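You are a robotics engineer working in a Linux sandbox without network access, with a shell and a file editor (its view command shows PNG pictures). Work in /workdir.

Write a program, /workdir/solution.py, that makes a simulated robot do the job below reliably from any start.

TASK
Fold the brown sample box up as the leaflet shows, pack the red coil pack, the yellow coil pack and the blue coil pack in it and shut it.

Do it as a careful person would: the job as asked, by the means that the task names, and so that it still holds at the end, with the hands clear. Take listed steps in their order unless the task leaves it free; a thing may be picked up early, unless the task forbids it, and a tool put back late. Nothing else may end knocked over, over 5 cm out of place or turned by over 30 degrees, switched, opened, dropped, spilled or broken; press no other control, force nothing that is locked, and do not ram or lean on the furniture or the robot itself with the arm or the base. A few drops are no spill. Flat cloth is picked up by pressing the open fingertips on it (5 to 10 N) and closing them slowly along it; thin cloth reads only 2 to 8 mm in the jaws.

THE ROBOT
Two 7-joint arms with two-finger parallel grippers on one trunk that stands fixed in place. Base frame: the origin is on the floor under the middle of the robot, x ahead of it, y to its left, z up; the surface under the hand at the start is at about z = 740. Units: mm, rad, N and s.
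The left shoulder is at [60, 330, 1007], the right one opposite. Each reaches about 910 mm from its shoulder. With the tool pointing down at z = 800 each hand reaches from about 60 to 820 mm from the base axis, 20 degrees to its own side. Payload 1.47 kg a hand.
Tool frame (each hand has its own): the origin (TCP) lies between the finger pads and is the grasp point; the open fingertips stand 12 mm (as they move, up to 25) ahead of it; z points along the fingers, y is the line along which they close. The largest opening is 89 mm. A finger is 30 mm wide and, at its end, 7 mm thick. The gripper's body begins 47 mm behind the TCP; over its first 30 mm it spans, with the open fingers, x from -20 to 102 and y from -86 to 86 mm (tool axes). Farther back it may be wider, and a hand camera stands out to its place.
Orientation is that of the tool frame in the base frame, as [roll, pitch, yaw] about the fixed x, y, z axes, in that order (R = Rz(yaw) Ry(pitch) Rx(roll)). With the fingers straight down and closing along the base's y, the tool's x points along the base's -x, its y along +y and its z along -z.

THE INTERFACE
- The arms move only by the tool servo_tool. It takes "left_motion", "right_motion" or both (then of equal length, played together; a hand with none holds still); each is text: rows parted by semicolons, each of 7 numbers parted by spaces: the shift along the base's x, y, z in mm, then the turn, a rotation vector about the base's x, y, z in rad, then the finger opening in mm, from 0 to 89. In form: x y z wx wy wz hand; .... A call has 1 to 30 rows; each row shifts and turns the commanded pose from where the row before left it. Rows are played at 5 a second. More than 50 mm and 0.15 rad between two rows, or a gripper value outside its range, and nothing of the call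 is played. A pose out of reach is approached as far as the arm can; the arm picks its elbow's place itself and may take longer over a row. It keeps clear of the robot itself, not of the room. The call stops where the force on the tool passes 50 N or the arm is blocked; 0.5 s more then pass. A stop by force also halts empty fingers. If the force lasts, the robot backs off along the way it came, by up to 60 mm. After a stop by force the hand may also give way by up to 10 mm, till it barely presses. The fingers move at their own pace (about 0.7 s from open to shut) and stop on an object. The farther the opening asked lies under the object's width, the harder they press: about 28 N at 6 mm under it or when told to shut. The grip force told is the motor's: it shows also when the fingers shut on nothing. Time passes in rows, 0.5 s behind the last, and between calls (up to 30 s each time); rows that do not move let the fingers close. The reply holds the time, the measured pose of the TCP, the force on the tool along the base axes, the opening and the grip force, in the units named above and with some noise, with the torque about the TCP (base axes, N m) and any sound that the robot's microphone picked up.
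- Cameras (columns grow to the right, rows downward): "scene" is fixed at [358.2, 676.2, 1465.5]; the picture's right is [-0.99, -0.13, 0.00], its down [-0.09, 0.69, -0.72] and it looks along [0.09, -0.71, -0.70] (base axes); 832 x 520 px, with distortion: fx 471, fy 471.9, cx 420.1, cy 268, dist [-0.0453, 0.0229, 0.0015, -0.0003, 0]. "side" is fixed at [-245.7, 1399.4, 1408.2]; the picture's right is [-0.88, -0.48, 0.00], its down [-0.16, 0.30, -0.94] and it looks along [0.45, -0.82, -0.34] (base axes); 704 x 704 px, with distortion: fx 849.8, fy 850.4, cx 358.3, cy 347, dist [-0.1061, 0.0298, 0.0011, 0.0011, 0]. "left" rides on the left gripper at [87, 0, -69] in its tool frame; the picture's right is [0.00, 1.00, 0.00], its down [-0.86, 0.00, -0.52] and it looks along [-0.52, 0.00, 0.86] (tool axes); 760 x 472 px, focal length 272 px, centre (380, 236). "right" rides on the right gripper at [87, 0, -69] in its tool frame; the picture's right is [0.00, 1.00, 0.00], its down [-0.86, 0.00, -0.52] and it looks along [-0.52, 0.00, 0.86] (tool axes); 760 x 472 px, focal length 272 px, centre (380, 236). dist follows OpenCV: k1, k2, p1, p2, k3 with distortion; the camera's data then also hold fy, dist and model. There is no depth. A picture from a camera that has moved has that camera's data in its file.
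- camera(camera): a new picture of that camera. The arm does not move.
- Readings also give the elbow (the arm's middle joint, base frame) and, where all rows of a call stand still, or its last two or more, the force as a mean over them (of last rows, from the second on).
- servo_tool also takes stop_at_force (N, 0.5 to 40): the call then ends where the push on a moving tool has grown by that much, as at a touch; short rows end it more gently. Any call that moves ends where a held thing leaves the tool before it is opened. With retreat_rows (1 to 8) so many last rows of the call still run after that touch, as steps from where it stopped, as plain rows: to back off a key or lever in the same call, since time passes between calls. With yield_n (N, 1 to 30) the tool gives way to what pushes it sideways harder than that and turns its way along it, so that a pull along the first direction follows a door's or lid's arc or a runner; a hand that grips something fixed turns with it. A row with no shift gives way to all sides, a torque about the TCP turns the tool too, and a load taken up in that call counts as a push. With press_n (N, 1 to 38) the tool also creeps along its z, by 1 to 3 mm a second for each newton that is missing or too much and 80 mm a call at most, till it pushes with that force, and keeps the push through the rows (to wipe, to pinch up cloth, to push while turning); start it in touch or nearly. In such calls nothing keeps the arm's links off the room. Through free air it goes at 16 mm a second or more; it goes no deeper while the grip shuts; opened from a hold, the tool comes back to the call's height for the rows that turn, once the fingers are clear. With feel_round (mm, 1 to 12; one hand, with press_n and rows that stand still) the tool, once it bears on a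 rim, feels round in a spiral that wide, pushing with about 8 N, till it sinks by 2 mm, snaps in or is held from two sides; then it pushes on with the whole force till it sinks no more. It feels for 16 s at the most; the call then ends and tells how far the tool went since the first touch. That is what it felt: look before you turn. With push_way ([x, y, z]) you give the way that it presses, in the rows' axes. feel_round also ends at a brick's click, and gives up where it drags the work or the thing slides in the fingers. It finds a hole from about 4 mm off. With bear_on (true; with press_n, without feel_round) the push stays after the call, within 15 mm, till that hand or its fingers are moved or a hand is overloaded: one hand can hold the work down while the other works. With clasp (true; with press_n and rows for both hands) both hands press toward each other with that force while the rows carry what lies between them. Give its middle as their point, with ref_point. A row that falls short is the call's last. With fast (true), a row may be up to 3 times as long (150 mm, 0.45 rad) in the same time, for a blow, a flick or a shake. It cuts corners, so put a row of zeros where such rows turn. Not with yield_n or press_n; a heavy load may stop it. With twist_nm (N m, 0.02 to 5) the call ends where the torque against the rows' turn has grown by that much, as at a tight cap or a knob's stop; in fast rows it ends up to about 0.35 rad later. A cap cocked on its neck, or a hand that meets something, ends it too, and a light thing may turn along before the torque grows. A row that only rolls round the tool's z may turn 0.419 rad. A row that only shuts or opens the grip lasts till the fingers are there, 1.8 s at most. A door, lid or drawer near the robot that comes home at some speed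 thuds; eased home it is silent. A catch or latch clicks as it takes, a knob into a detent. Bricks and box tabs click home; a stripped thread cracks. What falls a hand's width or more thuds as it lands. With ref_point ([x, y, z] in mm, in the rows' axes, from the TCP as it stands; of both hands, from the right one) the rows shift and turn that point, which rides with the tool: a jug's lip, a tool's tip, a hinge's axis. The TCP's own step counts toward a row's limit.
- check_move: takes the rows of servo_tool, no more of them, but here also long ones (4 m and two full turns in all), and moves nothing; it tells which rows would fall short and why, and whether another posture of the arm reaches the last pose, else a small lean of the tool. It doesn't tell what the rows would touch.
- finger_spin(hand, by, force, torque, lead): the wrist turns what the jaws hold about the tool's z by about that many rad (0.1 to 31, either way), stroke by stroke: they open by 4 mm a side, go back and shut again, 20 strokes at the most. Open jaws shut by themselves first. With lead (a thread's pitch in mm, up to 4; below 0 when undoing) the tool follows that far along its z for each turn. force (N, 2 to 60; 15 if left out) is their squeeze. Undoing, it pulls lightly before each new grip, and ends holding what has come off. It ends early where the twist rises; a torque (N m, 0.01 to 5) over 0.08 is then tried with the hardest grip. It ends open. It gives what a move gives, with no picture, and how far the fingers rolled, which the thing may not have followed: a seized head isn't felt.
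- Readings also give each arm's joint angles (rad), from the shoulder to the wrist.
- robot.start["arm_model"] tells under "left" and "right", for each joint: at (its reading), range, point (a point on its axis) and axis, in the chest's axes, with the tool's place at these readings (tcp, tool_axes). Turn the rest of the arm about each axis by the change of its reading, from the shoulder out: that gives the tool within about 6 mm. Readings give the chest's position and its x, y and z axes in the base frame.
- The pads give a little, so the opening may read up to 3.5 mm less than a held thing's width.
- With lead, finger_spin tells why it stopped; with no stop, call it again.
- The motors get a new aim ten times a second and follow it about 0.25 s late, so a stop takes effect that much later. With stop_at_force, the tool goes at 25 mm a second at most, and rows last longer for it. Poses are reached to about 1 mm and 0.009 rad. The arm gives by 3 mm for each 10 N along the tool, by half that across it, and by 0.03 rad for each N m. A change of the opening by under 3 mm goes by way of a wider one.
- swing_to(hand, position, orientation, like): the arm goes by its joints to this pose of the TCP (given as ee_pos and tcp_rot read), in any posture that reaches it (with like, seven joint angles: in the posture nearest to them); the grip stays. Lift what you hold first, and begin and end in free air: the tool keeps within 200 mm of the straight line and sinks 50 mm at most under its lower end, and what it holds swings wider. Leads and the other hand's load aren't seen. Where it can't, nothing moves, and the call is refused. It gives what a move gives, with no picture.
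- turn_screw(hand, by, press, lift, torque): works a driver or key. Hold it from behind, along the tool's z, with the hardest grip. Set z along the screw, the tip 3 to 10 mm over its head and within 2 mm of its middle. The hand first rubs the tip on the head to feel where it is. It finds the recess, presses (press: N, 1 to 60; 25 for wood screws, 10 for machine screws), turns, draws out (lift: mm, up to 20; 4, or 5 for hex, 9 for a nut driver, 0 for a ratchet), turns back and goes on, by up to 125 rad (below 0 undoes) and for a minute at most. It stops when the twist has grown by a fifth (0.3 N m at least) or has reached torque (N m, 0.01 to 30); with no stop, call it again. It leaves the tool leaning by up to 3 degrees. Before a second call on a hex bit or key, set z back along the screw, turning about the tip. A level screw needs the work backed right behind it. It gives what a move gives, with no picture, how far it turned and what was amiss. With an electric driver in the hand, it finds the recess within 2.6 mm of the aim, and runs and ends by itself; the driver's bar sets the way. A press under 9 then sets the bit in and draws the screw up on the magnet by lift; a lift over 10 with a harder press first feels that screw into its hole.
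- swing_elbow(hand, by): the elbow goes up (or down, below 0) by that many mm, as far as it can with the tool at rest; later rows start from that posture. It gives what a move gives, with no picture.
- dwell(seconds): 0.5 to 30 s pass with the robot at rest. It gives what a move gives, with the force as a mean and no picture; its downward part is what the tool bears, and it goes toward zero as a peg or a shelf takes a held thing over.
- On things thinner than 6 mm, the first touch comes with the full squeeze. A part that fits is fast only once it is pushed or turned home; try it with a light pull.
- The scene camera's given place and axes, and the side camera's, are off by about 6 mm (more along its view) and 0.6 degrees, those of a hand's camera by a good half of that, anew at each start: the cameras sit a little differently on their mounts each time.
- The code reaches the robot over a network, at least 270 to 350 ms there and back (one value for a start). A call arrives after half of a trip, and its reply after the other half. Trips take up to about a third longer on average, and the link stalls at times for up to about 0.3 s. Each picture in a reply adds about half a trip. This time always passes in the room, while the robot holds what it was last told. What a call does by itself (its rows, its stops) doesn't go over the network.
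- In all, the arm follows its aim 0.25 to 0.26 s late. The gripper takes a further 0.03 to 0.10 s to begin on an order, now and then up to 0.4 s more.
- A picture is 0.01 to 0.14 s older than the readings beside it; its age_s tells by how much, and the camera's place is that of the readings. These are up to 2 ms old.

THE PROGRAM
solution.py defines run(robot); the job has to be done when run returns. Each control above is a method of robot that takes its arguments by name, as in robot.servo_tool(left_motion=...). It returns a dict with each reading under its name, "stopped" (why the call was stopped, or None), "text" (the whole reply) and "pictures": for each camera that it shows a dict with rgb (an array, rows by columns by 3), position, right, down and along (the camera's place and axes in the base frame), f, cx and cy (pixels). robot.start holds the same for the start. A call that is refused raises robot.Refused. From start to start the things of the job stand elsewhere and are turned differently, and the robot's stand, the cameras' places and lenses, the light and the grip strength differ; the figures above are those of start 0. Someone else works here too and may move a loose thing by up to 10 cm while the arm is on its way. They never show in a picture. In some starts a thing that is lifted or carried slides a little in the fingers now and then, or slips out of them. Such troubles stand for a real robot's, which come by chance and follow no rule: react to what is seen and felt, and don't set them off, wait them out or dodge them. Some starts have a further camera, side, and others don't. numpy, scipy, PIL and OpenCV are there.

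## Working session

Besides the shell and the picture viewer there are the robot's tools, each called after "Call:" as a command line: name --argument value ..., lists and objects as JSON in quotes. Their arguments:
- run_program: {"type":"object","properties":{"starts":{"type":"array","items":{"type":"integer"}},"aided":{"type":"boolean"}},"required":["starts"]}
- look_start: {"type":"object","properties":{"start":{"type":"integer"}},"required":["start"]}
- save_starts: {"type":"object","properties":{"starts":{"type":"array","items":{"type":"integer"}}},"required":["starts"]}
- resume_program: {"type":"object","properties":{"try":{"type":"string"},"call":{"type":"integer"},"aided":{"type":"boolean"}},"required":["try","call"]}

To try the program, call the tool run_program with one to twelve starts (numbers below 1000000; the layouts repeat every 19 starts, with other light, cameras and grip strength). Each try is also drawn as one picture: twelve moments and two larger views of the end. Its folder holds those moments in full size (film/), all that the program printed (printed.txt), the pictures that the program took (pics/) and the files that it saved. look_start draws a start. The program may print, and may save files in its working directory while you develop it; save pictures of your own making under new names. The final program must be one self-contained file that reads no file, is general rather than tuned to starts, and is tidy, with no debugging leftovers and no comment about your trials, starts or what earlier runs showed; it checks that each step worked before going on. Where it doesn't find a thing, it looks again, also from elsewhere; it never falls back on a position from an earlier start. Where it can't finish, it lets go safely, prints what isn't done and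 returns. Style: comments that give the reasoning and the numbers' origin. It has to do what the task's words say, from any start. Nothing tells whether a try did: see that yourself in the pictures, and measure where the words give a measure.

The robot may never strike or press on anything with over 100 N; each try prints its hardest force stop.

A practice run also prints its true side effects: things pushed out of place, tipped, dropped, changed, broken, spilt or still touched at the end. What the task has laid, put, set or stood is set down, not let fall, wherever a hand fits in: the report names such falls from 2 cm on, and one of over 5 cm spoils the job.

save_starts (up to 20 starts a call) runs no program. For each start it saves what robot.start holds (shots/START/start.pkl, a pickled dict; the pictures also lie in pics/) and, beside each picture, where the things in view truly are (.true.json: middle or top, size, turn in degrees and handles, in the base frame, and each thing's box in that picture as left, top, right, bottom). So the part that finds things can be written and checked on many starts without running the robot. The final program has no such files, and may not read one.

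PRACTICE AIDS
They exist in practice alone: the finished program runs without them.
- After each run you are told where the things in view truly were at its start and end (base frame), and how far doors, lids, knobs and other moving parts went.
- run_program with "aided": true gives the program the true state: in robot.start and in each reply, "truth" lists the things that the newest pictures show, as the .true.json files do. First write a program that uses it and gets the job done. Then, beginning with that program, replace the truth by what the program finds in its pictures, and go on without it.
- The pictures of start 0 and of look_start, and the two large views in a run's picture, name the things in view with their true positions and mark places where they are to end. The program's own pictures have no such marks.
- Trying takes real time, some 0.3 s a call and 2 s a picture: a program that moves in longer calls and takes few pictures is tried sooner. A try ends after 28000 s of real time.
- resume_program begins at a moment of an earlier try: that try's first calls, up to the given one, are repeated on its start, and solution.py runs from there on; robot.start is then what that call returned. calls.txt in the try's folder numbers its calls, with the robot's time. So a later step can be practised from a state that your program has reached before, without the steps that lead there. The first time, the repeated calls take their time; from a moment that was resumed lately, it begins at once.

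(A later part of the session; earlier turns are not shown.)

View /workdir/runs/040_start303/film.png

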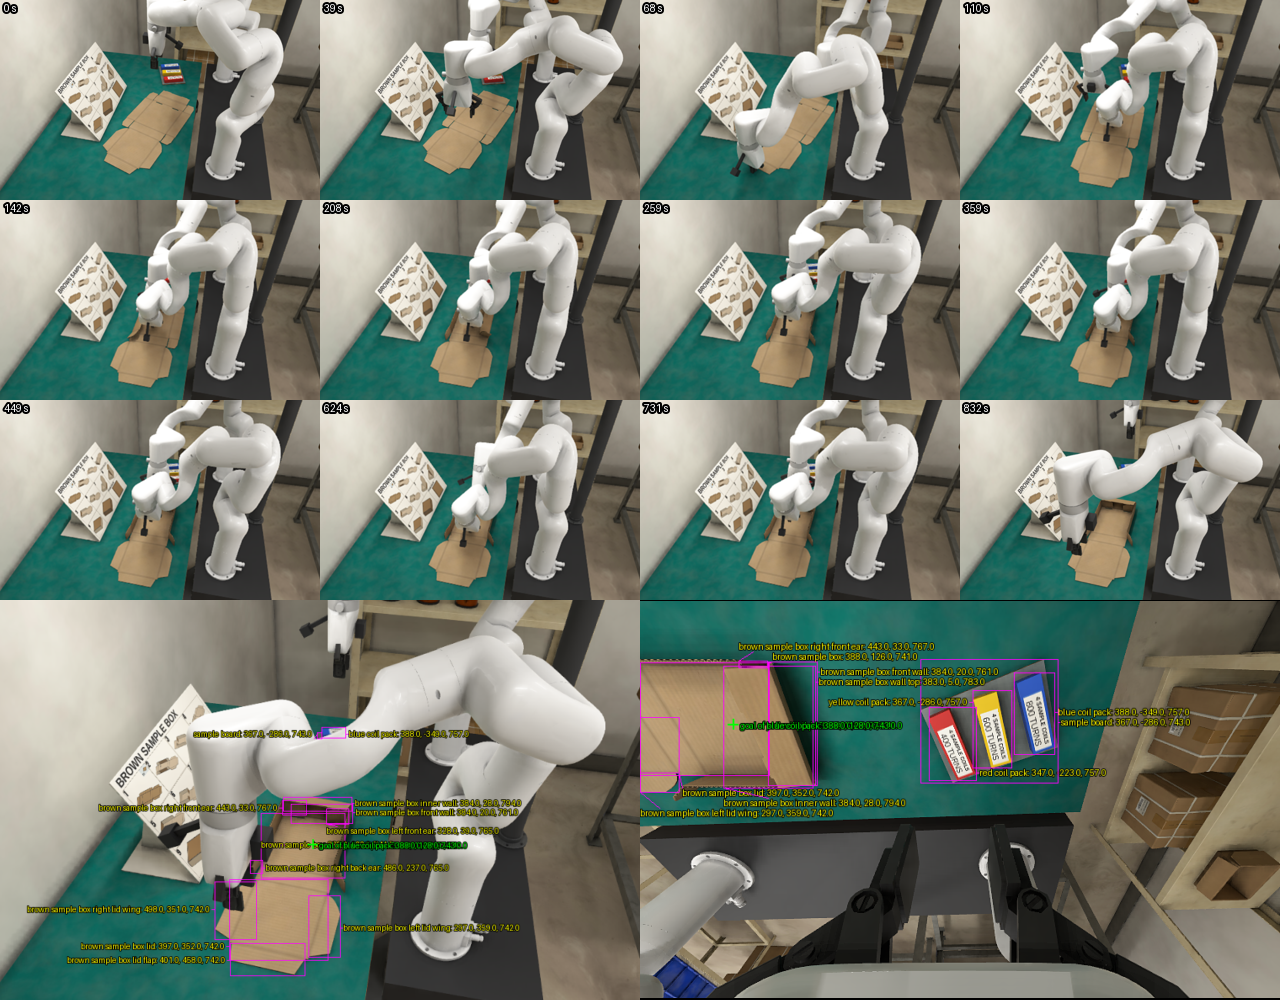

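```bash
cd /workdir; for s in 040_start302 040_start107 040_start208; do echo == $s; sed -e 's/J\[[^]]*\]//g' runs/$s/log.txt | grep -E "crease_wall_top|turn_inner|pinch_inner" | sed -e 's/l([^)]*) F([^)]*) o0//' -e 's/[lr]be=[-0-9]*//g' | awk '{ $2=""; print }' | cut -c1-150 | sed -n '4,27p'; done
```

```text
== 040_start302
173  crease_wall_top:1210 r(0.1,-164.7,55.5) F(0.1,-0.6,-0.5) o50 | fw=38 iw=14 lfe=84 ls=87 rfe=84 rs=85 wt=7
174  crease_wall_top:1211 r(-0.7,-67.2,91.1) F(0.5,-1.5,0.2) o50 | fw=79 iw=17 lfe=88 ls=86 rfe=88 rs=85 wt=10
175  crease_wall_top:1213 r(-0.3,-39.1,81.1) F(1.4,-2.2,0.7) o50 | fw=91 iw=27 lfe=90 ls=86 rfe=91 rs=85 wt=17
176  crease_wall_top:1213 r(-0.0,-24.2,54.5) F(0.4,-1.7,3.8) o50 | fw=91 iw=33 lfe=93 ls=86 rfe=95 rs=85 wt=56
177  crease_wall_top:1213 r(-0.3,-24.2,45.2) F(-0.1,-0.2,4.4) o50 | fw=91 iw=35 lfe=95 ls=87 rfe=96 rs=86 wt=69
178  crease_wall_top:1213 r(-0.3,-29.9,37.1) F(0.5,0.0,4.1) o50 | fw=90 iw=35 lfe=94 ls=88 rfe=94 rs=88 wt=82
179  crease_wall_top:1216 r(-0.3,-30.0,36.7) F(0.1,0.3,2.6) o50 | fw=90 iw=32 lfe=93 ls=89 rfe=93 rs=89 wt=85
180  crease_wall_top:1217 r(-0.7,-120.8,89.2) F(-0.1,-0.6,0.2) o89 | fw=52 iw=17 lfe=86 ls=89 rfe=85 rs=86 wt=48
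181  turn_inner_wall_down:1228 r(-0.9,-133.1,101.0) F(-0.1,0.1,0.2) o89 | fw=52 iw=17 lfe=86 ls=89 rfe=85 rs=86 wt=48
182  turn_inner_wall_down:1229 r(-1.0,-108.0,56.4) F(0.1,-0.5,-0.2) o89 | fw=52 iw=17 lfe=86 ls=89 rfe=85 rs=86 wt=48
183  turn_inner_wall_down:1229 r(-0.1,-108.2,57.5) F(0.9,-0.4,0.6) o89 | fw=52 iw=17 lfe=86 ls=89 rfe=85 rs=86 wt=48
184  turn_inner_wall_down:1230 r(1.1,-61.5,72.3) F(0.0,-2.7,-1.6) o89 | fw=88 iw=17 lfe=90 ls=88 rfe=90 rs=85 wt=48
185  turn_inner_wall_down:1231 r(0.9,-75.5,59.7) F(-0.3,-2.1,0.8) o50 | fw=88 iw=17 lfe=90 ls=88 rfe=90 rs=85 wt=48
186  turn_inner_wall_down:1236 r(-0.0,-74.7,54.2) F(-1.3,-1.0,-0.2) o46 | fw=87 iw=18 lfe=89 ls=88 rfe=90 rs=85 wt=55
187  turn_inner_wall_down:1236 r(0.7,-73.3,48.2) F(0.0,-0.9,1.4) o46 | fw=87 iw=22 lfe=89 ls=88 rfe=91 rs=86 wt=65
188  turn_inner_wall_down:1236 r(0.4,-72.7,41.2) F(0.7,0.1,1.2) o46 | fw=87 iw=26 lfe=89 ls=88 rfe=92 rs=87 wt=75
189  turn_inner_wall_down:1236 r(0.4,-71.9,33.6) F(-0.3,-0.3,1.9) o43 | fw=89 iw=28 lfe=90 ls=89 rfe=93 rs=88 wt=84
190  turn_inner_wall_down:1236 r(1.2,-74.1,26.7) F(-0.9,-0.6,3.0) o40 | fw=90 iw=30 lfe=90 ls=90 rfe=93 rs=90 wt=94
191  turn_inner_wall_down:1236 r(1.3,-75.8,22.6) F(-0.1,0.3,3.0) o36 | fw=90 iw=36 lfe=90 ls=90 rfe=92 rs=90 wt=98
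192  turn_inner_wall_down:1236 r(1.2,-77.6,18.6) F(1.3,0.9,0.7) o31 | fw=90 iw=46 lfe=90 ls=90 rfe=91 rs=90 wt=97 ! stopped in row 3 (right hand): the
193  turn_inner_wall_down:1236 r(1.1,-77.8,18.1) F(1.0,-0.6,4.8) o31 | fw=90 iw=47 lfe=90 ls=90 rfe=90 rs=90 wt=98
194  pinch_inner_wall:1247 r(0.8,-77.7,13.4) F(0.5,-0.9,4.8) o31 | fw=90 iw=50 lfe=90 ls=90 rfe=90 rs=90 wt=98
195  pinch_inner_wall:1249 r(0.6,-80.9,12.0) F(2.6,2.2,-0.3) o25 | fw=90 iw=60 lfe=90 ls=90 rfe=90 rs=90 wt=97
196  pinch_inner_wall:1249 r(0.4,-82.5,13.0) F(3.6,6.1,-3.8) o22 | bw=1 fw=89 iw=68 lfe=90 ls=90 rfe=90 rs=90 wt=93
== 040_start107
166  crease_wall_top:1210 r(0.2,-164.9,54.8) F(-0.0,0.9,-0.5) o49 | fw=41 iw=13 lfe=84 ls=87 rfe=85 rs=84 wt=7
167  crease_wall_top:1211 r(-0.5,-67.2,89.7) F(-0.2,-1.7,-0.4) o49 | fw=80 iw=16 lfe=88 ls=86 rfe=88 rs=84 wt=10
168  crease_wall_top:1213 r(-0.2,-39.2,81.0) F(-1.3,-3.4,2.4) o50 | fw=90 iw=27 lfe=90 ls=86 rfe=91 rs=84 wt=19
169  crease_wall_top:1213 r(0.3,-24.8,54.6) F(-1.2,-1.5,4.5) o50 | fw=91 iw=32 lfe=93 ls=86 rfe=96 rs=84 wt=58
170  crease_wall_top:1213 r(0.2,-24.8,44.9) F(-0.5,-1.3,5.2) o50 | fw=91 iw=34 lfe=94 ls=87 rfe=96 rs=86 wt=69
171  crease_wall_top:1213 r(0.4,-30.4,36.4) F(0.4,0.0,3.8) o50 | fw=91 iw=34 lfe=94 ls=88 rfe=94 rs=88 wt=82
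172  crease_wall_top:1216 r(0.4,-31.0,35.7) F(-0.0,0.4,3.3) o50 | fw=90 iw=31 lfe=93 ls=89 rfe=93 rs=89 wt=87
173  crease_wall_top:1217 r(-0.6,-120.6,90.0) F(0.1,-0.3,0.5) o88 | fw=52 iw=16 lfe=86 ls=89 rfe=85 rs=85 wt=49
174  turn_inner_wall_down:1228 r(-0.8,-131.8,101.2) F(0.3,0.7,0.5) o88 | fw=52 iw=16 lfe=86 ls=89 rfe=85 rs=85 wt=49
175  turn_inner_wall_down:1229 r(-1.5,-107.8,57.4) F(-0.0,0.4,-0.3) o88 | fw=52 iw=16 lfe=86 ls=89 rfe=85 rs=85 wt=49
176  turn_inner_wall_down:1229 r(0.7,-109.1,56.6) F(-0.0,0.3,0.3) o88 | fw=52 iw=16 lfe=86 ls=89 rfe=85 rs=85 wt=49
177  turn_inner_wall_down:1229 r(-0.0,-107.9,57.0) F(-0.4,0.9,-0.3) o88 | fw=52 iw=16 lfe=86 ls=89 rfe=85 rs=85 wt=49
178  turn_inner_wall_down:1230 r(0.7,-61.3,71.2) F(0.3,-4.1,-2.6) o89 | fw=90 iw=16 lfe=91 ls=88 rfe=94 rs=85 wt=48
179  turn_inner_wall_down:1231 r(0.8,-75.0,58.1) F(-0.0,-4.3,-0.4) o50 | fw=91 iw=16 lfe=97 ls=88 rfe=94 rs=84 wt=48
180  turn_inner_wall_down:1236 r(0.2,-73.6,52.6) F(0.5,-2.4,-0.9) o47 | fw=90 iw=18 lfe=90 ls=88 rfe=94 rs=85 wt=54
181  turn_inner_wall_down:1236 r(0.5,-72.6,48.9) F(0.4,-1.5,0.0) o46 | fw=90 iw=20 lfe=90 ls=88 rfe=95 rs=86 wt=62 ! stopped in row 3 (right hand): th
182  turn_inner_wall_down:1236 r(0.6,-72.2,48.2) F(-0.0,-2.2,2.9) o46 | fw=90 iw=20 lfe=90 ls=88 rfe=95 rs=86 wt=63
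183  turn_inner_wall_down:1236 r(0.5,-71.7,40.7) F(-0.8,-4.2,3.6) o45 | fw=91 iw=24 lfe=94 ls=88 rfe=96 rs=87 wt=74
184  turn_inner_wall_down:1236 r(1.2,-75.3,33.2) F(-1.0,-11.5,7.2) o37 | fw=91 iw=32 lfe=94 ls=89 rfe=94 rs=89 wt=84
185  turn_inner_wall_down:1236 r(1.2,-74.5,28.5) F(-1.7,-7.4,9.5) o39 | fw=91 iw=32 lfe=93 ls=89 rfe=93 rs=89 wt=91
186  turn_inner_wall_down:1236 r(1.2,-75.4,20.9) F(0.6,-4.1,5.7) o37 | fw=91 iw=37 lfe=92 ls=90 rfe=92 rs=90 wt=97
187  turn_inner_wall_down:1236 r(0.1,-78.7,15.2) F(-0.4,-2.6,3.9) o32 | fw=90 iw=49 lfe=90 ls=90 rfe=90 rs=90 wt=97
188  pinch_inner_wall:1247 r(0.4,-78.5,12.2) F(-0.2,-2.9,5.5) o32 | fw=90 iw=51 lfe=90 ls=90 rfe=90 rs=90 wt=97
189  pinch_inner_wall:1249 r(0.5,-81.5,11.2) F(-1.4,-2.3,3.4) o25 | fw=90 iw=60 lfe=90 ls=90 rfe=90 rs=90 wt=97
== 040_start208
179  crease_wall_top:1210 r(-0.8,-165.4,55.3) F(-0.1,-0.3,-0.7) o50 | fw=40 iw=14 lfe=86 ls=89 rfe=84 rs=84 wt=5
180  crease_wall_top:1211 r(-2.3,-68.3,91.0) F(-0.9,-1.1,1.5) o50 | fw=78 iw=18 lfe=89 ls=88 rfe=88 rs=84 wt=8
181  crease_wall_top:1213 r(-2.3,-41.5,82.0) F(1.1,-3.4,-0.2) o50 | fw=91 iw=27 lfe=90 ls=88 rfe=91 rs=84 wt=14
182  crease_wall_top:1213 r(-2.2,-24.6,55.4) F(-0.6,-0.1,3.3) o50 | fw=91 iw=35 lfe=94 ls=88 rfe=96 rs=84 wt=54
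183  crease_wall_top:1213 r(-1.9,-24.9,45.5) F(0.8,-0.3,3.1) o50 | fw=91 iw=36 lfe=93 ls=88 rfe=96 rs=86 wt=68
184  crease_wall_top:1213 r(-2.0,-29.9,36.7) F(0.1,-0.3,4.1) o50 | fw=90 iw=35 lfe=91 ls=89 rfe=94 rs=88 wt=83
185  crease_wall_top:1216 r(-2.0,-30.0,36.2) F(-0.0,1.3,2.6) o50 | fw=90 iw=32 lfe=90 ls=89 rfe=93 rs=89 wt=87
186  crease_wall_top:1217 r(-4.0,-122.4,89.9) F(0.8,0.1,0.1) o89 | fw=52 iw=17 lfe=87 ls=89 rfe=84 rs=86 wt=49
187  turn_inner_wall_down:1228 r(-1.4,-134.7,101.7) F(0.1,-1.2,-0.6) o89 | fw=52 iw=17 lfe=87 ls=89 rfe=84 rs=86 wt=49
188  turn_inner_wall_down:1229 r(-1.2,-108.6,56.3) F(0.5,0.0,0.2) o89 | fw=52 iw=17 lfe=87 ls=89 rfe=84 rs=86 wt=49
189  turn_inner_wall_down:1229 r(-0.3,-107.8,58.1) F(0.7,-0.2,-0.2) o89 | fw=52 iw=17 lfe=87 ls=89 rfe=84 rs=86 wt=49
190  turn_inner_wall_down:1229 r(-0.5,-108.9,58.0) F(-0.5,-0.6,0.6) o89 | fw=52 iw=17 lfe=87 ls=89 rfe=84 rs=86 wt=49
191  turn_inner_wall_down:1230 r(-1.3,-61.8,73.5) F(0.1,-2.4,-0.7) o89 | fw=87 iw=17 lfe=89 ls=89 rfe=89 rs=85 wt=49
192  turn_inner_wall_down:1231 r(-1.1,-76.0,58.7) F(-0.1,-2.8,-0.2) o50 | fw=87 iw=17 lfe=89 ls=89 rfe=89 rs=85 wt=48
193  turn_inner_wall_down:1236 r(-0.4,-74.8,53.4) F(-1.2,-1.7,0.2) o46 | fw=87 iw=18 lfe=89 ls=89 rfe=90 rs=85 wt=56
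194  turn_inner_wall_down:1236 r(-0.0,-73.4,47.7) F(0.1,-0.9,1.7) o46 | fw=86 iw=22 lfe=89 ls=89 rfe=91 rs=85 wt=66
195  turn_inner_wall_down:1236 r(-0.7,-73.0,39.7) F(-1.1,0.2,0.1) o46 | fw=87 iw=26 lfe=89 ls=89 rfe=91 rs=87 wt=77
196  turn_inner_wall_down:1236 r(0.2,-73.1,33.3) F(0.3,1.3,1.6) o44 | fw=86 iw=31 lfe=89 ls=89 rfe=89 rs=88 wt=84
197  turn_inner_wall_down:1236 r(-0.7,-74.1,25.9) F(-0.1,2.3,0.9) o40 | fw=88 iw=32 lfe=90 ls=90 rfe=90 rs=90 wt=95
198  turn_inner_wall_down:1236 r(-0.1,-76.3,22.2) F(1.1,1.0,2.0) o38 | fw=88 iw=38 lfe=90 ls=90 rfe=90 rs=90 wt=97
199  turn_inner_wall_down:1236 r(0.2,-78.5,16.9) F(0.5,2.8,1.3) o30 | fw=88 iw=50 lfe=90 ls=90 rfe=90 rs=90 wt=97 ! stopped in row 3 (right hand): the
200  turn_inner_wall_down:1236 r(0.4,-78.4,14.8) F(0.1,1.9,2.8) o30 | fw=88 iw=52 lfe=90 ls=90 rfe=90 rs=90 wt=97
201  pinch_inner_wall:1247 r(0.6,-78.7,10.4) F(-0.3,1.9,3.0) o30 | fw=88 iw=55 lfe=90 ls=90 rfe=90 rs=90 wt=97
202  pinch_inner_wall:1249 r(0.3,-81.0,10.8) F(1.1,3.9,-0.7) o24 | bw=1 fw=89 iw=62 lfe=90 ls=90 rfe=90 rs=90 wt=97
```

```bash
cd /workdir; for d in runs/036_* runs/037_* runs/039_* runs/040_*; do echo -n "$d "; grep -E "LOOK.* fw=[0-9.]+ \|" $d/log.txt | head -1 | grep -o "err [^|]*" | tr '\n' ' ';  sed -e 's/J\[[^]]*\]//g' $d/log.txt | grep -E "crease_wall_top" | tail -2 | grep -oE " (iw|wt|fw)=[-0-9]+" | tr -d '\n'; echo -n " || ";  sed -e 's/J\[[^]]*\]//g' $d/log.txt | grep -E "turn_inner" | tail -7 | grep -oE "r\([^)]*\) F\([^)]*\) o[0-9]+" | awk '{print $3}' | tr '\n' ' '; echo; done
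```

```text
runs/036_start101  || o47 o47 o45 o44 o40 o36 o46 
runs/036_start102  || o47 o46 o44 o40 o40 o36 o32 
runs/036_start103  || o44 o40 o40 o38 o36 o36 o31 
runs/036_start104  || o46 o46 o46 o45 o40 o36 o30 
runs/036_start105  || o43 o43 o41 o39 o36 o36 o31 
runs/036_start106  || o45 o44 o40 o40 o37 o37 o31 
runs/036_start107  || o47 o45 o44 o44 o41 o35 o31 
runs/036_start108  || o46 o46 o45 o45 o41 o37 o31 
runs/037_start201  || o47 o47 o43 o44 o40 o36 o29 
runs/037_start203  || o45 o43 o40 o40 o36 o36 o32 
runs/037_start204  || o46 o46 o44 o38 o36 o34 o31 
runs/037_start205  || o45 o44 o40 o36 o32 o31 o31 
runs/037_start206  || o43 o43 o41 o41 o36 o36 o32 
runs/037_start207  || o46 o44 o41 o41 o36 o36 o32 
runs/037_start208  || o44 o43 o41 o40 o38 o36 o30 
runs/037_start209  || o46 o46 o43 o41 o36 o36 o30 
runs/037_start210  || o46 o45 o45 o44 o41 o37 o32 
runs/037_start211  || o46 o44 o40 o36 o36 o31 o31 
runs/039_start107  || 
runs/039_start208  || 
runs/040_start107 err u1.1 v1.1 yaw-0.4 fw=44.1   fw=90 iw=31 wt=87 fw=52 iw=16 wt=49 || o46 o46 o45 o37 o39 o37 o32 
runs/040_start208 err u0.4 v0.5 yaw-0.3 fw=42.0   fw=90 iw=32 wt=87 fw=52 iw=17 wt=49 || o46 o46 o44 o40 o38 o30 o30 
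runs/040_start301 err u0.3 v1.6 yaw-0.3 fw=43.9   fw=90 iw=35 wt=80 fw=52 iw=18 wt=45 || o46 o44 o45 o41 o41 o37 o32 
runs/040_start302 err u0.0 v0.6 yaw-0.3 fw=40.4   fw=90 iw=32 wt=85 fw=52 iw=17 wt=48 || o46 o46 o43 o40 o36 o31 o31 
runs/040_start303 err u0.3 v1.9 yaw-0.3 fw=44.7   fw=51 iw=65 wt=44 fw=51 iw=65 wt=44 || o46 o46 o44 o41 o33 o31 o31 
runs/040_start304 err u-0.4 v0.1 yaw0.2 fw=41.2   fw=91 iw=28 wt=83 fw=52 iw=14 wt=47 || o58 o44 o44 o39 o37 o36 o31 
```

```bash
cd /workdir; sed -e 's/J\[[^]]*\]//g' runs/040_start303/log.txt | awk '$1>=226 && $1<=350' | grep -vE "unwind|unhold|travel|straighten" | sed -e 's/l([^)]*) F([^)]*) o0//' -e 's/[lr]be=[-0-9]*//g' -e 's/[lr]fe=[-0-9]*//g'  -e 's/[lr]s=[-0-9]*//g' | awk '{ $2=""; print }' | cut -c1-130 
```

```text
227  crease_wall_top:1209 r(0.5,-163.1,120.7) F(-0.3,0.8,-0.8) o50 | fw=52 iw=59 wt=35
228  crease_wall_top:1210 r(-0.2,-163.5,52.3) F(0.6,-0.2,0.0) o50 | fw=52 iw=59 wt=35
229  crease_wall_top:1210 r(0.8,-165.7,56.0) F(0.1,0.4,0.7) o50 | fw=52 iw=59 wt=35
230  crease_wall_top:1210 r(0.6,-165.1,55.3) F(1.0,-0.2,-0.7) o50 | fw=52 iw=59 wt=35
231  crease_wall_top:1211 r(0.4,-67.0,93.2) F(0.9,0.0,0.8) o50 | fw=52 iw=59 wt=38
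232  crease_wall_top:1213 r(-0.1,-38.6,81.9) F(-0.4,-0.6,0.1) o50 | fw=52 iw=59 wt=38
233  crease_wall_top:1213 r(0.6,-25.3,53.8) F(-0.2,0.2,0.6) o50 | fw=52 iw=59 wt=38
234  crease_wall_top:1213 r(1.3,-25.9,42.6) F(-0.4,-0.3,-1.7) o50 | fw=52 iw=59 wt=38
235  crease_wall_top:1213 r(1.3,-31.4,35.1) F(0.8,0.1,0.4) o50 | fw=52 iw=59 wt=38
236  crease_wall_top:1216 r(1.3,-31.2,35.2) F(0.3,0.3,0.3) o50 | fw=52 iw=59 wt=38
237  crease_wall_top:1217 r(-0.1,-119.9,91.6) F(0.3,-1.2,0.1) o89 | fw=52 iw=59 wt=38
238  turn_inner_wall_down:1228 r(0.4,-133.4,102.7) F(-0.1,0.1,0.3) o89 | fw=52 iw=59 wt=38
239  turn_inner_wall_down:1229 r(0.4,-109.0,57.7) F(-0.1,-0.1,-0.5) o89 | fw=52 iw=59 wt=38
240  turn_inner_wall_down:1229 r(0.2,-108.2,57.8) F(1.3,0.7,-0.2) o89 | fw=52 iw=59 wt=38
241  turn_inner_wall_down:1230 r(-0.0,-62.7,71.8) F(1.0,-4.2,-1.5) o89 | fw=91 iw=59 wt=38
242  turn_inner_wall_down:1231 r(0.1,-76.2,58.7) F(-0.8,-4.6,-1.1) o51 | fw=91 iw=59 wt=38
243  turn_inner_wall_down:1236 r(-0.1,-74.7,53.4) F(-0.2,-2.6,0.1) o47 | fw=90 iw=59 wt=38
244  turn_inner_wall_down:1236 r(-0.1,-73.0,47.9) F(1.0,-3.4,1.3) o47 | fw=90 iw=59 wt=38
245  turn_inner_wall_down:1236 r(-0.9,-72.7,41.2) F(-1.7,-4.3,1.8) o45 | fw=91 iw=60 wt=42
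246  turn_inner_wall_down:1236 r(-1.0,-73.9,37.1) F(-0.3,-1.0,-0.2) o48 | fw=87 iw=63 wt=48 ! stopped in row 3 (right hand): the h
247  turn_inner_wall_down:1236 r(0.7,-71.9,34.6) F(-0.4,-1.8,1.6) o47 | fw=90 iw=64 wt=48
248  turn_inner_wall_down:1236 r(1.5,-75.9,27.0) F(1.2,-1.9,-0.4) o40 | fw=90 iw=73 wt=55 ! stopped in row 3 (right hand): the hel
249  turn_inner_wall_down:1236 r(1.3,-75.1,26.4) F(-0.9,-6.4,5.3) o40 | fw=90 iw=72 wt=55
250  turn_inner_wall_down:1236 r(1.4,-79.2,24.3) F(-0.5,-3.8,1.2) o34 | fw=89 iw=80 wt=59 ! stopped in row 3 (right hand): the hel
251  turn_inner_wall_down:1236 r(2.0,-77.0,22.1) F(2.1,-4.2,3.1) o36 | fw=90 iw=77 wt=60
252  turn_inner_wall_down:1236 r(1.5,-81.4,19.8) F(-1.3,-4.0,0.8) o28 | fw=89 iw=85 wt=64 ! stopped in row 2 (right hand): the hel
253  turn_inner_wall_down:1236 r(1.8,-79.2,17.2) F(0.6,-4.9,4.0) o32 | fw=90 iw=83 wt=64
254  pinch_inner_wall:1247 r(1.7,-79.3,12.3) F(0.7,-6.9,4.9) o32 | fw=90 iw=83 wt=67
255  pinch_inner_wall:1249 r(1.4,-85.6,12.4) F(1.0,2.2,-0.2) o23 | fw=88 iw=92 wt=70 ! stopped in row 4 (right hand): the held thi
256  pinch_inner_wall:1249 r(1.9,-83.8,11.9) F(1.2,-0.8,0.4) o24 | fw=89 iw=90 wt=70
257  pinch_inner_wall:1249 r(1.5,-88.2,11.7) F(3.4,-2.8,-2.6) o15 | fw=89 iw=100 wt=72
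258  pinch_inner_wall:1249 r(1.5,-90.5,14.0) F(3.8,-1.2,-3.6) o10 | bw=1 fw=90 iw=110 wt=70
259  pinch_inner_wall:1249 r(0.9,-90.6,14.7) F(5.1,0.4,-4.3) o9 | bw=1 fw=90 iw=110 wt=70
260  pinch_inner_wall:1251 r(0.9,-90.7,13.1) F(1.7,-2.0,-3.6) o10 | bw=1 fw=90 iw=110 wt=71
261  release_wall:934 r(0.4,-89.9,19.3) F(-0.1,-0.3,1.0) o40 | fw=90 iw=109 wt=70
262  release_wall:935 r(0.8,-89.8,109.1) F(-0.3,0.5,-0.1) o40 | fw=90 iw=109 wt=70
263  inspect:824 r(1.7,-131.5,148.5) F(-0.8,0.9,-0.5) o40 | fw=52 iw=64 wt=44
265  let_go:967 r(0.7,-130.3,211.2) F(-0.5,0.1,0.3) o40 | fw=52 iw=64
274  hold_floor:915 r(1.7,-90.5,114.6) F(0.8,-0.2,-0.7) o89 | fw=52 iw=64 wt=44
275  approach:832 | fw=52 iw=64 wt=44
278  hold:885 | fw=52 iw=64 wt=44
279  hold:886 | fw=52 iw=64 wt=44 ! stopped in row 11 (left hand): the force on the tool changed by as much as was asked; the comm
280  hold:889 | fw=52 iw=64 wt=44
281  hold:892 | fw=52 iw=64 wt=44
282  inspect:824 r(2.4,-131.0,149.9) F(0.0,-0.2,0.4) o89 | fw=52 iw=64 wt=44
284  crease_wall_top:1209 r(0.4,-163.4,120.0) F(0.1,-0.8,-0.2) o50 | fw=52 iw=64 wt=44
285  crease_wall_top:1210 r(-1.7,-164.1,55.6) F(0.0,-0.4,-0.1) o50 | fw=52 iw=64 wt=44
286  crease_wall_top:1210 r(0.9,-164.8,55.0) F(0.3,0.3,-0.5) o50 | fw=52 iw=64 wt=44
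287  crease_wall_top:1210 r(0.6,-165.1,55.4) F(-0.8,0.3,0.8) o50 | fw=52 iw=64 wt=44
288  crease_wall_top:1211 r(1.0,-68.0,90.0) F(0.1,0.5,0.1) o50 | fw=52 iw=64 wt=44
289  crease_wall_top:1213 r(0.4,-38.9,80.7) F(-0.3,-0.2,0.5) o50 | fw=52 iw=64 wt=44
290  crease_wall_top:1213 r(1.0,-25.8,51.2) F(-1.0,-0.5,-0.7) o50 | fw=52 iw=64 wt=44
291  crease_wall_top:1213 r(1.2,-26.5,40.1) F(0.0,-0.1,0.4) o50 | fw=52 iw=64 wt=44
292  crease_wall_top:1213 r(0.7,-31.3,32.0) F(0.2,0.5,-0.7) o50 | fw=52 iw=64 wt=44
293  crease_wall_top:1216 r(0.7,-31.2,32.2) F(0.2,0.3,0.2) o50 | fw=52 iw=64 wt=44
294  crease_wall_top:1217 r(0.3,-120.1,89.4) F(-0.0,0.5,0.6) o89 | fw=52 iw=64 wt=44
295  turn_inner_wall_down:1228 r(0.9,-133.7,100.2) F(-0.2,1.1,0.7) o89 | fw=52 iw=64 wt=44
296  turn_inner_wall_down:1229 r(-0.1,-107.5,56.5) F(-0.8,-0.0,-0.4) o89 | fw=52 iw=64 wt=44
297  turn_inner_wall_down:1229 r(-0.0,-109.1,56.8) F(0.9,-0.5,-0.4) o89 | fw=52 iw=64 wt=44
298  turn_inner_wall_down:1229 r(0.7,-108.5,57.6) F(0.8,-0.1,0.3) o89 | fw=52 iw=64 wt=44
299  turn_inner_wall_down:1230 r(0.4,-62.8,71.3) F(2.2,-3.1,-0.4) o89 | fw=90 iw=64 wt=44
300  turn_inner_wall_down:1231 r(0.3,-75.9,57.7) F(-0.6,-2.8,-0.9) o50 | fw=91 iw=64 wt=44
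301  turn_inner_wall_down:1236 r(0.0,-75.0,52.5) F(-0.0,-2.5,-0.2) o47 | fw=90 iw=64 wt=44
302  turn_inner_wall_down:1236 r(1.3,-73.9,47.7) F(0.5,-3.3,1.0) o47 | fw=89 iw=64 wt=44
303  turn_inner_wall_down:1236 r(0.2,-72.8,39.6) F(0.2,-4.0,1.4) o46 | fw=89 iw=64 wt=44
304  turn_inner_wall_down:1236 r(0.9,-74.2,32.4) F(-0.8,-4.8,2.9) o41 | fw=91 iw=70 wt=48
305  turn_inner_wall_down:1236 r(0.7,-75.0,26.6) F(-0.9,-1.5,3.2) o44 | fw=86 iw=74 wt=54 ! stopped in row 3 (right hand): the hel
306  turn_inner_wall_down:1236 r(0.7,-74.9,25.4) F(0.1,-4.0,2.1) o40 | fw=90 iw=76 wt=53
307  turn_inner_wall_down:1236 r(0.4,-77.6,21.9) F(-0.2,-1.3,1.4) o38 | fw=87 iw=81 wt=57 ! stopped in row 3 (right hand): the hel
308  turn_inner_wall_down:1236 r(1.8,-77.7,19.3) F(-0.7,-3.3,2.2) o37 | fw=88 iw=82 wt=59
309  turn_inner_wall_down:1236 r(2.4,-80.5,14.8) F(1.4,-4.1,3.2) o30 | fw=89 iw=89 wt=62
310  pinch_inner_wall:1247 r(1.0,-80.3,10.3) F(-2.9,-0.9,0.2) o32 | fw=88 iw=90 wt=61 ! stopped in row 3 (right hand): the held th
311  pinch_inner_wall:1247 r(1.5,-80.3,11.4) F(-0.1,-5.0,0.3) o30 | fw=89 iw=95 wt=58
312  pinch_inner_wall:1249 r(1.7,-84.4,11.4) F(-1.1,-5.7,0.4) o21 | fw=90 iw=100 wt=64
313  pinch_inner_wall:1249 r(1.6,-87.5,13.6) F(2.5,-2.4,-3.0) o15 | bw=1 fw=89 iw=104 wt=68
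314  pinch_inner_wall:1249 r(1.5,-89.4,17.4) F(1.2,-2.4,-3.3) o10 | bw=2 fw=90 iw=109 wt=69
315  pinch_inner_wall:1249 r(1.4,-89.8,17.7) F(2.6,-0.4,-6.2) o10 | bw=2 fw=90 iw=110 wt=70
316  pinch_inner_wall:1251 r(1.5,-90.0,14.1) F(0.8,-2.6,-3.6) o9 | bw=1 fw=90 iw=110 wt=70
317  release_wall:934 r(0.8,-88.3,21.6) F(-0.4,-0.2,0.0) o41 | fw=90 iw=108 wt=70
318  release_wall:935 r(0.5,-87.7,111.5) F(-0.6,0.4,0.1) o41 | fw=90 iw=108 wt=70
319  inspect:824 r(0.2,-130.9,151.8) F(0.4,-0.1,-0.9) o41 | fw=90 iw=108 wt=70
321  fold_front_wall:1190 r(1.4,-83.3,89.2) F(0.0,-0.8,0.5) o0 | fw=90 iw=108 wt=70
322  fold_front_wall:1191 r(1.7,-83.8,58.6) F(-0.5,-0.3,0.1) o0 | fw=90 iw=108 wt=70
323  fold_front_wall:1191 r(-0.2,-85.1,60.1) F(0.9,0.5,-0.8) o0 | fw=90 iw=108 wt=70
324  fold_front_wall:1192 r(0.4,-81.4,50.2) F(0.0,5.8,8.0) o0 | fw=90 iw=109 wt=70
325  fold_front_wall:1193 r(0.3,-84.8,81.1) F(-0.5,-0.3,-0.1) o0 | fw=52 iw=65 wt=44
326  pinch_inner_wall:1245 r(-0.8,-78.2,70.2) F(0.1,-0.3,0.2) o30 | fw=52 iw=65 wt=44
327  pinch_inner_wall:1245 r(-0.1,-77.7,70.5) F(-0.5,0.4,0.1) o30 | fw=52 iw=65 wt=44
328  pinch_inner_wall:1245 r(0.4,-78.4,70.1) F(0.1,0.9,0.3) o30 | fw=52 iw=65 wt=44
329  pinch_inner_wall:1247 r(2.1,-77.0,14.3) F(1.1,1.2,4.8) o35 | fw=61 iw=68 wt=53
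330  pinch_inner_wall:1249 r(2.3,-80.3,13.2) F(1.9,2.1,3.2) o34 | fw=56 iw=69 wt=52
331  pinch_inner_wall:1249 r(0.8,-84.5,15.2) F(1.7,-1.4,-0.1) o33 | fw=49 iw=69 wt=51
332  pinch_inner_wall:1249 r(0.7,-87.2,18.5) F(-0.7,0.1,0.2) o33 | fw=47 iw=69 wt=47
333  pinch_inner_wall:1249 r(1.1,-87.2,20.0) F(0.6,0.4,0.7) o33 | fw=48 iw=67 wt=47
334  pinch_inner_wall:1254 r(0.9,-79.1,22.2) F(-0.6,0.7,4.6) o34 | fw=51 iw=72 wt=49 ! stopped in row 3 (right hand): the held thi
335  pinch_inner_wall:1254 r(0.8,-78.4,20.4) F(1.2,0.1,4.9) o34 | fw=51 iw=74 wt=49
336  pinch_inner_wall:1247 r(0.7,-78.8,11.6) F(-1.5,-2.1,7.0) o36 | fw=51 iw=74 wt=49
337  pinch_inner_wall:1249 r(0.8,-82.5,11.7) F(-1.0,-1.8,6.4) o31 | fw=51 iw=73 wt=49
338  pinch_inner_wall:1249 r(0.2,-86.6,12.5) F(1.3,0.9,1.0) o30 | fw=47 iw=72 wt=50
339  pinch_inner_wall:1249 r(0.2,-89.3,15.3) F(1.0,0.9,0.9) o30 | fw=45 iw=70 wt=48
340  pinch_inner_wall:1249 r(0.3,-89.3,17.7) F(1.5,-1.1,0.4) o30 | fw=46 iw=68 wt=47
341  pinch_inner_wall:1254 r(0.0,-79.2,19.5) F(-2.1,-1.0,4.9) o35 | fw=57 iw=72 wt=50
342  pinch_inner_wall:1247 r(0.4,-79.3,10.8) F(-1.6,-0.9,4.7) o35 | fw=58 iw=72 wt=49
343  pinch_inner_wall:1249 r(0.4,-81.5,11.6) F(-0.6,0.5,6.0) o31 | fw=55 iw=72 wt=50
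344  pinch_inner_wall:1249 r(0.2,-86.9,12.5) F(0.0,-1.0,0.5) o30 | fw=47 iw=72 wt=49
345  pinch_inner_wall:1249 r(0.8,-88.9,15.9) F(-1.8,0.5,0.0) o30 | fw=46 iw=70 wt=48
346  pinch_inner_wall:1249 r(1.1,-89.4,17.7) F(-0.1,-0.4,0.7) o30 | fw=45 iw=68 wt=47 ! stopped in row 2 (right hand): the held th
347  pinch_inner_wall:1249 r(0.5,-88.5,19.2) F(-0.1,-0.6,-0.1) o30 | fw=46 iw=67 wt=46
348  pinch_inner_wall:1254 r(1.1,-79.6,21.1) F(-0.8,-1.6,5.0) o34 | fw=60 iw=71 wt=50
349  let_go:963 r(0.8,-78.1,24.7) F(0.1,1.2,3.8) o49 | fw=54 iw=72 wt=50
350  let_go:967 r(-1.2,-78.2,80.7) F(-0.4,0.5,0.4) o46 | fw=51 iw=65 wt=44
```

```bash
cd /workdir; sed -e 's/J\[[^]]*\]//g' runs/040_start208/log.txt | awk '/crease_lid/{p=1} p' | grep -vE "unwind|unhold|travel|straighten" | sed -e 's/[lr]fe=[-0-9]*//g'  -e 's/[lr]s=[-0-9]*//g' -e 's/ iw=[-0-9]*//g' -e 's/ wt=[-0-9]*//g' -e 's/ fw=[-0-9]*//g' | awk '{ $2=""; print }' | cut -c1-215 | head -60
```

```text
462  crease_lid:1499 l(-0.9,281.5,84.1) F(0.1,-0.4,0.6) o0 | llw=88 lid=-1 lf=67 rlw=93
463  crease_lid:1501 l(0.1,92.0,204.7) F(0.4,0.6,0.8) o0 | llw=88 lid=7 lf=67 rlw=93
464  crease_lid:1502 l(-1.3,18.5,183.1) F(0.9,0.4,0.4) o0 | llw=88 lid=28 lf=67 rlw=93
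465  crease_lid:1503 r(-0.1,-87.9,31.0) F(0.4,0.5,-0.3) o40 | llw=88 lid=28 lf=67 rlw=93
466  crease_lid:1504 r(0.1,-250.3,119.0) F(-0.1,-0.5,-0.4) o40 | bw=90 lbe=90 llw=88 lid=28 lf=67 rbe=90 rlw=93
467  crease_lid:1506 l(0.6,-42.4,106.5) F(0.0,0.0,1.4) o0 | llw=88 lid=67 lf=67 rlw=93
468  crease_lid:1508 l(-1.9,195.1,174.1) F(0.0,-0.7,-0.2) o0 | bw=47 llw=88 lid=31 lf=67 rlw=93
469  approach:832 l(-0.8,291.1,199.9) F(-0.5,-0.1,0.4) o89 r(0.2,-150.1,170.2) F(0.2,0.1,-0.2) o88 | llw=88 lid=31 lf=67 rlw=93
LOOK  t961 slr (388.1 122.6 -0.3) (516, 1) err u0.5 v-0.2 yaw-0.3 bw=49.2 lid=29.6 | llw=88 lid=31 lf=67 rlw=93
473  shut_lid:1536 l(-0.6,190.4,118.1) F(-0.4,-0.2,0.1) o85 r(-0.4,-130.6,75.9) F(-1.0,0.7,0.9) o0 | bw=47 lbe=86 llw=88 lid=31 lf=67 rlw=93
474  shut_lid:1537 l(-1.5,170.1,56.9) F(0.1,0.5,-0.6) o85 r(-1.8,-106.8,31.3) F(0.3,0.2,-0.6) o0 | bw=47 lbe=86 llw=88 lid=31 rbe=86 rlw=93
475  shut_lid:1537 l(0.4,170.3,59.5) F(0.1,-0.2,0.1) o85 r(0.9,-110.1,33.5) F(0.1,-1.0,0.7) o0 | bw=47 lbe=86 llw=88 lid=31 rbe=86 rlw=93
476  shut_lid:1537 l(-0.1,171.0,59.6) F(0.9,0.3,-0.7) o85 r(0.9,-110.2,33.6) F(0.3,-0.4,0.7) o0 | bw=47 lbe=86 llw=88 lid=31 rbe=86 rlw=93
477  shut_lid:1538 r(-0.3,-99.0,34.9) F(-0.1,-1.1,0.5) o0 | bw=47 lbe=86 llw=88 lid=31 rbe=86 rlw=93
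478  shut_lid:1539 l(-0.8,70.3,61.5) F(-0.1,0.6,1.2) o85 | bw=88 lbe=90 llw=88 lid=44 rbe=90 rlw=93
479  shut_lid:1540 l(-0.2,55.7,60.3) F(1.4,0.9,0.3) o85 | bw=90 lbe=90 lid=67 lf=67 rbe=90 rlw=93
480  shut_lid:1542 r(1.7,-120.5,84.7) F(-0.2,0.2,0.3) o0 | bw=90 lbe=90 lid=67 lf=67 rbe=90 rlw=93
481  shut_lid:1543 r(1.4,-80.7,84.2) F(-0.1,-1.9,-1.2) o0 | bw=89 lbe=90 lid=67 lf=100 rbe=90 rlw=93
482  shut_lid:1545 l(0.3,52.8,54.5) F(-0.3,0.6,2.2) o85 r(1.5,-86.2,59.5) F(0.4,-1.4,-1.0) o0 | bw=88 lbe=89 lid=80 lf=93 rbe=89 rlw=93
483  shut_lid:1547 r(1.1,-144.1,76.5) F(0.2,0.0,-0.7) o0 | bw=88 lbe=89 llw=88 lid=80 lf=92 rbe=89 rlw=93
484  shut_lid:1549 l(0.9,49.7,41.8) F(-1.4,-2.1,9.7) o87 | bw=90 lbe=90 llw=88 lid=93 lf=88 rbe=90 rlw=93
485  shut_lid:1550 l(1.1,49.7,41.3) F(-1.2,-2.5,7.1) o87 r(1.2,-143.7,76.2) F(-0.5,-0.3,-0.3) o0 | bw=88 lbe=89 llw=88 lid=95 lf=85 rbe=89 rlw=93
486  shut_lid:1552 l(0.0,192.1,121.2) F(-0.4,0.8,0.7) o85 | bw=88 lbe=89 lid=95 lf=85 rbe=89
487  shut_lid:1554 l(0.0,192.1,121.2) F(-0.4,0.2,-0.4) o85 r(1.3,-143.7,76.2) F(-0.3,0.7,-0.5) o0 | bw=88 lbe=89 lid=95 lf=85 rbe=89
488  approach:832 l(1.8,292.1,200.8) F(-0.1,-0.1,-0.2) o88 r(2.3,-150.8,172.3) F(0.4,0.8,0.0) o89 | llw=88 lid=95 lf=85 rlw=93
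LOOK  t1023 slr (387.1 118.7 -0.0) (412, 64) err u-0.7 v0.3 yaw-0.0 bw=88.6 lid=84.2 | llw=88 lid=95 lf=85 rlw=93
FAILED  lid does not stay shut
492  let_go:967 l(1.9,296.1,263.0) F(1.2,-0.2,0.6) o88 | llw=88 lid=95 lf=85 rlw=93
493  let_go:967 r(0.2,-147.4,232.1) F(0.1,-0.4,0.2) o89 | llw=88 lid=95 lf=85 rlw=93
499  approach:832 l(-1.9,290.7,199.0) F(0.5,0.3,-0.2) o89 r(-1.4,-150.0,169.2) F(-0.4,-0.5,0.7) o89 | llw=88 lid=95 lf=85 rlw=93
LOOK  t1045 slr (387.8 118.9 0.1) (392, 0) err u-0.0 v0.2 yaw0.1 bw=88.9 lid=89.0 | llw=88 lid=95 lf=85 rlw=93
END  llw=88 lid=95 lf=85 rlw=93
```

```bash
cd /workdir; sed -e 's/J\[[^]]*\]//g' runs/040_start304/log.txt | grep -E "fold_ears|turn_inner|LOOK.*fe=|pinch_inner|fold_front_wall:119" | sed -e 's/l([^)]*) F([^)]*) o0  r/r/' -e 's/[lr]be=[-0-9]*//g' | awk '{ $2=""; print }' | cut -c1-150 | head -48
```

```text
LOOK  t153 r (414.1 155.9 -3.4) (187, 2) err u0.2 v-0.5 yaw-0.4 rs=84.0 rfe=-10.4 | rfe=-10 rs=83
LOOK  t156 r (414.0 156.1 -3.4) (186, 2) err u0.1 v-0.3 yaw-0.4 ls=0.1 | rfe=-10 rs=83
LOOK  t184 r (416.1 156.4 -2.6) (206, 2) err u0.1 v-0.2 yaw0.4 ls=22.2 | ls=22 rfe=-10 rs=83
LOOK  t211 r (415.6 156.4 -2.5) (185, 3) err u-0.1 v-0.2 yaw-0.5 ls=84.1 lfe=-26.9 | lfe=-26 ls=83 rfe=-10 rs=83
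107  fold_ears:1144 r(150.2,-127.4,88.2) F(-0.1,-0.1,0.9) o0 | lfe=-26 ls=83 rfe=-10 rs=83
108  fold_ears:1145 r(151.3,-128.9,12.3) F(0.2,0.0,1.5) o0 | lfe=-26 ls=83 rfe=-10 rs=83
109  fold_ears:1145 r(149.7,-126.1,14.8) F(0.1,-0.4,-0.6) o0 | lfe=-26 ls=83 rfe=-10 rs=83
110  fold_ears:1145 r(150.1,-126.3,13.9) F(0.1,-0.2,0.2) o0 | lfe=-26 ls=83 rfe=-10 rs=83
111  fold_ears:1147 r(73.3,-66.7,14.2) F(-0.7,-0.4,0.3) o50 | lfe=-26 ls=83 rfe=133 rs=84
112  fold_ears:1147 r(80.4,-62.8,15.3) F(0.7,0.2,0.2) o15 | lfe=-26 ls=83 rfe=163 rs=90 ! stopped in row 5 (right hand): the held thing left the tool;
113  fold_ears:1147 r(68.4,-113.6,13.6) F(-0.1,-0.2,0.3) o41 | lfe=-26 ls=83 rfe=88 rs=86
LOOK  t230 r (415.2 156.3 -2.5) (191, 3) err u0.0 v-0.3 yaw0.5 rs=86.2 rfe=88.6 | lfe=-26 ls=83 rfe=88 rs=86
116  fold_ears:1144 r(-155.4,-124.6,92.6) F(-0.7,0.2,0.6) o0 | lfe=-26 ls=83 rfe=88 rs=86
117  fold_ears:1145 r(-151.1,-123.8,15.3) F(-0.3,0.3,-0.7) o0 | lfe=-26 ls=83 rfe=88 rs=86
118  fold_ears:1145 r(-151.0,-125.9,14.4) F(-1.3,0.5,-0.3) o0 | lfe=-26 ls=83 rfe=88 rs=86
119  fold_ears:1145 r(-150.4,-125.7,14.4) F(-0.1,0.3,0.2) o0 | lfe=-26 ls=83 rfe=88 rs=86
120  fold_ears:1147 r(-78.9,-66.2,15.3) F(-0.1,-1.4,-0.8) o49 | lfe=139 ls=88 rfe=88 rs=86
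121  fold_ears:1147 r(-70.0,-111.8,15.5) F(-0.0,0.9,0.5) o41 | lfe=84 ls=87 rfe=88 rs=86
LOOK  t247 r (414.7 156.5 -2.4) (183, 4) err u-0.5 v-0.1 yaw-0.4 ls=87.7 lfe=87.4 | lfe=84 ls=87 rfe=88 rs=86
LOOK  t254 rl (411.0 157.1 -2.6) (330, 9) err u0.1 v-0.3 yaw0.4 | lfe=84 ls=87 rfe=88 rs=86
LOOK  t268 r (411.3 157.1 -2.6) (238, 3) err u-0.2 v-0.3 yaw0.4 fw=0.7 iw=-0.3 | lfe=84 ls=87 rfe=88 rs=86
LOOK  t293 r (412.3 157.2 -2.7) (238, 4) err u-0.2 v-0.4 yaw0.3 fw=2.6 iw=10.9 | iw=10 lfe=84 ls=87 rfe=88 rs=86 wt=6
LOOK  t314 r (412.4 157.1 -2.8) (235, 2) err u-0.2 v-0.5 yaw0.2 fw=12.9 iw=15.6 | fw=11 iw=11 lfe=84 ls=87 rfe=88 rs=86 wt=7
LOOK  t336 r (412.8 157.2 -2.8) (233, 1) err u-0.4 v0.1 yaw0.2 fw=41.2 | fw=39 iw=12 lfe=84 ls=86 rfe=88 rs=86 wt=8
182  turn_inner_wall_down:1228 r(0.8,-134.7,102.2) F(-0.3,-0.2,-0.6) o89 | fw=52 iw=14 lfe=86 ls=88 rfe=88 rs=86 wt=47
183  turn_inner_wall_down:1229 r(1.0,-111.2,59.5) F(-0.4,0.1,-0.5) o89 | fw=52 iw=14 lfe=86 ls=88 rfe=88 rs=86 wt=47
184  turn_inner_wall_down:1229 r(-0.3,-108.3,57.7) F(-0.3,-0.3,-0.4) o89 | fw=52 iw=14 lfe=86 ls=88 rfe=88 rs=86 wt=47
185  turn_inner_wall_down:1230 r(-0.0,-60.2,69.6) F(-0.2,-3.0,-0.6) o89 | fw=90 iw=14 lfe=90 ls=88 rfe=91 rs=86 wt=47
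186  turn_inner_wall_down:1231 r(-0.3,-75.0,56.5) F(0.1,-1.1,-0.5) o50 | fw=88 iw=14 lfe=90 ls=88 rfe=90 rs=86 wt=47
187  turn_inner_wall_down:1236 r(-1.1,-72.5,52.2) F(-1.2,-0.5,0.6) o46 | fw=90 iw=16 lfe=90 ls=88 rfe=93 rs=86 wt=56
188  turn_inner_wall_down:1236 r(-0.8,-71.1,46.3) F(1.4,-1.5,1.2) o46 | fw=90 iw=19 lfe=90 ls=88 rfe=94 rs=86 wt=67
189  turn_inner_wall_down:1236 r(-0.3,-70.0,40.2) F(-0.4,0.1,1.8) o58 | fw=88 iw=22 lfe=90 ls=88 rfe=92 rs=87 wt=75
190  turn_inner_wall_down:1236 r(0.2,-70.6,32.5) F(0.0,-0.2,0.8) o44 | fw=90 iw=26 lfe=90 ls=89 rfe=93 rs=89 wt=86 ! stopped in row 3 (right hand): th
191  turn_inner_wall_down:1236 r(0.2,-71.1,32.7) F(0.6,0.6,1.5) o44 | fw=89 iw=26 lfe=90 ls=89 rfe=92 rs=89 wt=87
192  turn_inner_wall_down:1236 r(0.4,-72.4,27.1) F(-1.4,-1.2,3.7) o39 | fw=90 iw=27 lfe=90 ls=90 rfe=93 rs=90 wt=96
193  turn_inner_wall_down:1236 r(1.0,-74.3,22.7) F(0.6,1.3,-0.1) o37 | fw=90 iw=35 lfe=90 ls=90 rfe=92 rs=90 wt=97 ! stopped in row 3 (right hand): th
194  turn_inner_wall_down:1236 r(0.8,-74.4,21.8) F(-0.4,-0.3,6.2) o36 | fw=90 iw=36 lfe=90 ls=90 rfe=92 rs=90 wt=98
195  turn_inner_wall_down:1236 r(0.9,-76.8,18.4) F(-0.1,-1.7,5.9) o31 | fw=90 iw=45 lfe=90 ls=90 rfe=91 rs=90 wt=98
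196  pinch_inner_wall:1247 r(0.7,-76.9,16.0) F(-0.1,0.6,-1.1) o31 | fw=90 iw=48 lfe=90 ls=90 rfe=90 rs=90 wt=98 ! stopped in row 3 (right hand): the h
197  pinch_inner_wall:1247 r(1.2,-77.2,14.0) F(-1.6,-1.0,5.6) o31 | fw=90 iw=50 lfe=90 ls=90 rfe=90 rs=90 wt=98
198  pinch_inner_wall:1249 r(1.2,-80.4,12.2) F(2.0,1.8,1.0) o25 | fw=90 iw=60 lfe=90 ls=90 rfe=90 rs=90 wt=97
199  pinch_inner_wall:1249 r(0.8,-82.3,13.3) F(4.3,4.2,-3.0) o22 | bw=1 fw=89 iw=71 lfe=90 ls=90 rfe=90 rs=90 wt=90
200  pinch_inner_wall:1249 r(0.1,-86.2,15.7) F(3.5,6.4,-4.2) o14 | bw=1 fw=89 iw=100 lfe=90 ls=90 rfe=90 rs=90 wt=72
201  pinch_inner_wall:1249 r(-0.2,-88.8,15.8) F(0.7,2.6,-5.0) o10 | bw=1 fw=90 iw=110 lfe=90 ls=90 rfe=90 rs=89 wt=70
202  pinch_inner_wall:1251 r(-0.4,-89.0,14.2) F(2.2,2.6,-3.3) o10 | fw=90 iw=110 lfe=90 ls=90 rfe=90 rs=89 wt=70
LOOK  t402 r (410.8 155.9 -4.0) (104, 36) err u-2.1 v0.1 yaw-0.0 fw=89.0 | fw=90 iw=101 lfe=90 ls=90 rfe=90 rs=89 wt=78
207  fold_front_wall:1190 r(1.4,-85.7,89.7) F(-0.1,-0.6,-1.2) o0 | fw=90 iw=101 lfe=90 ls=90 rfe=90 rs=89 wt=78
208  fold_front_wall:1191 r(1.7,-85.4,58.4) F(-0.1,-0.5,0.0) o0 | fw=90 iw=100 lfe=90 ls=90 rfe=90 rs=89 wt=78
```

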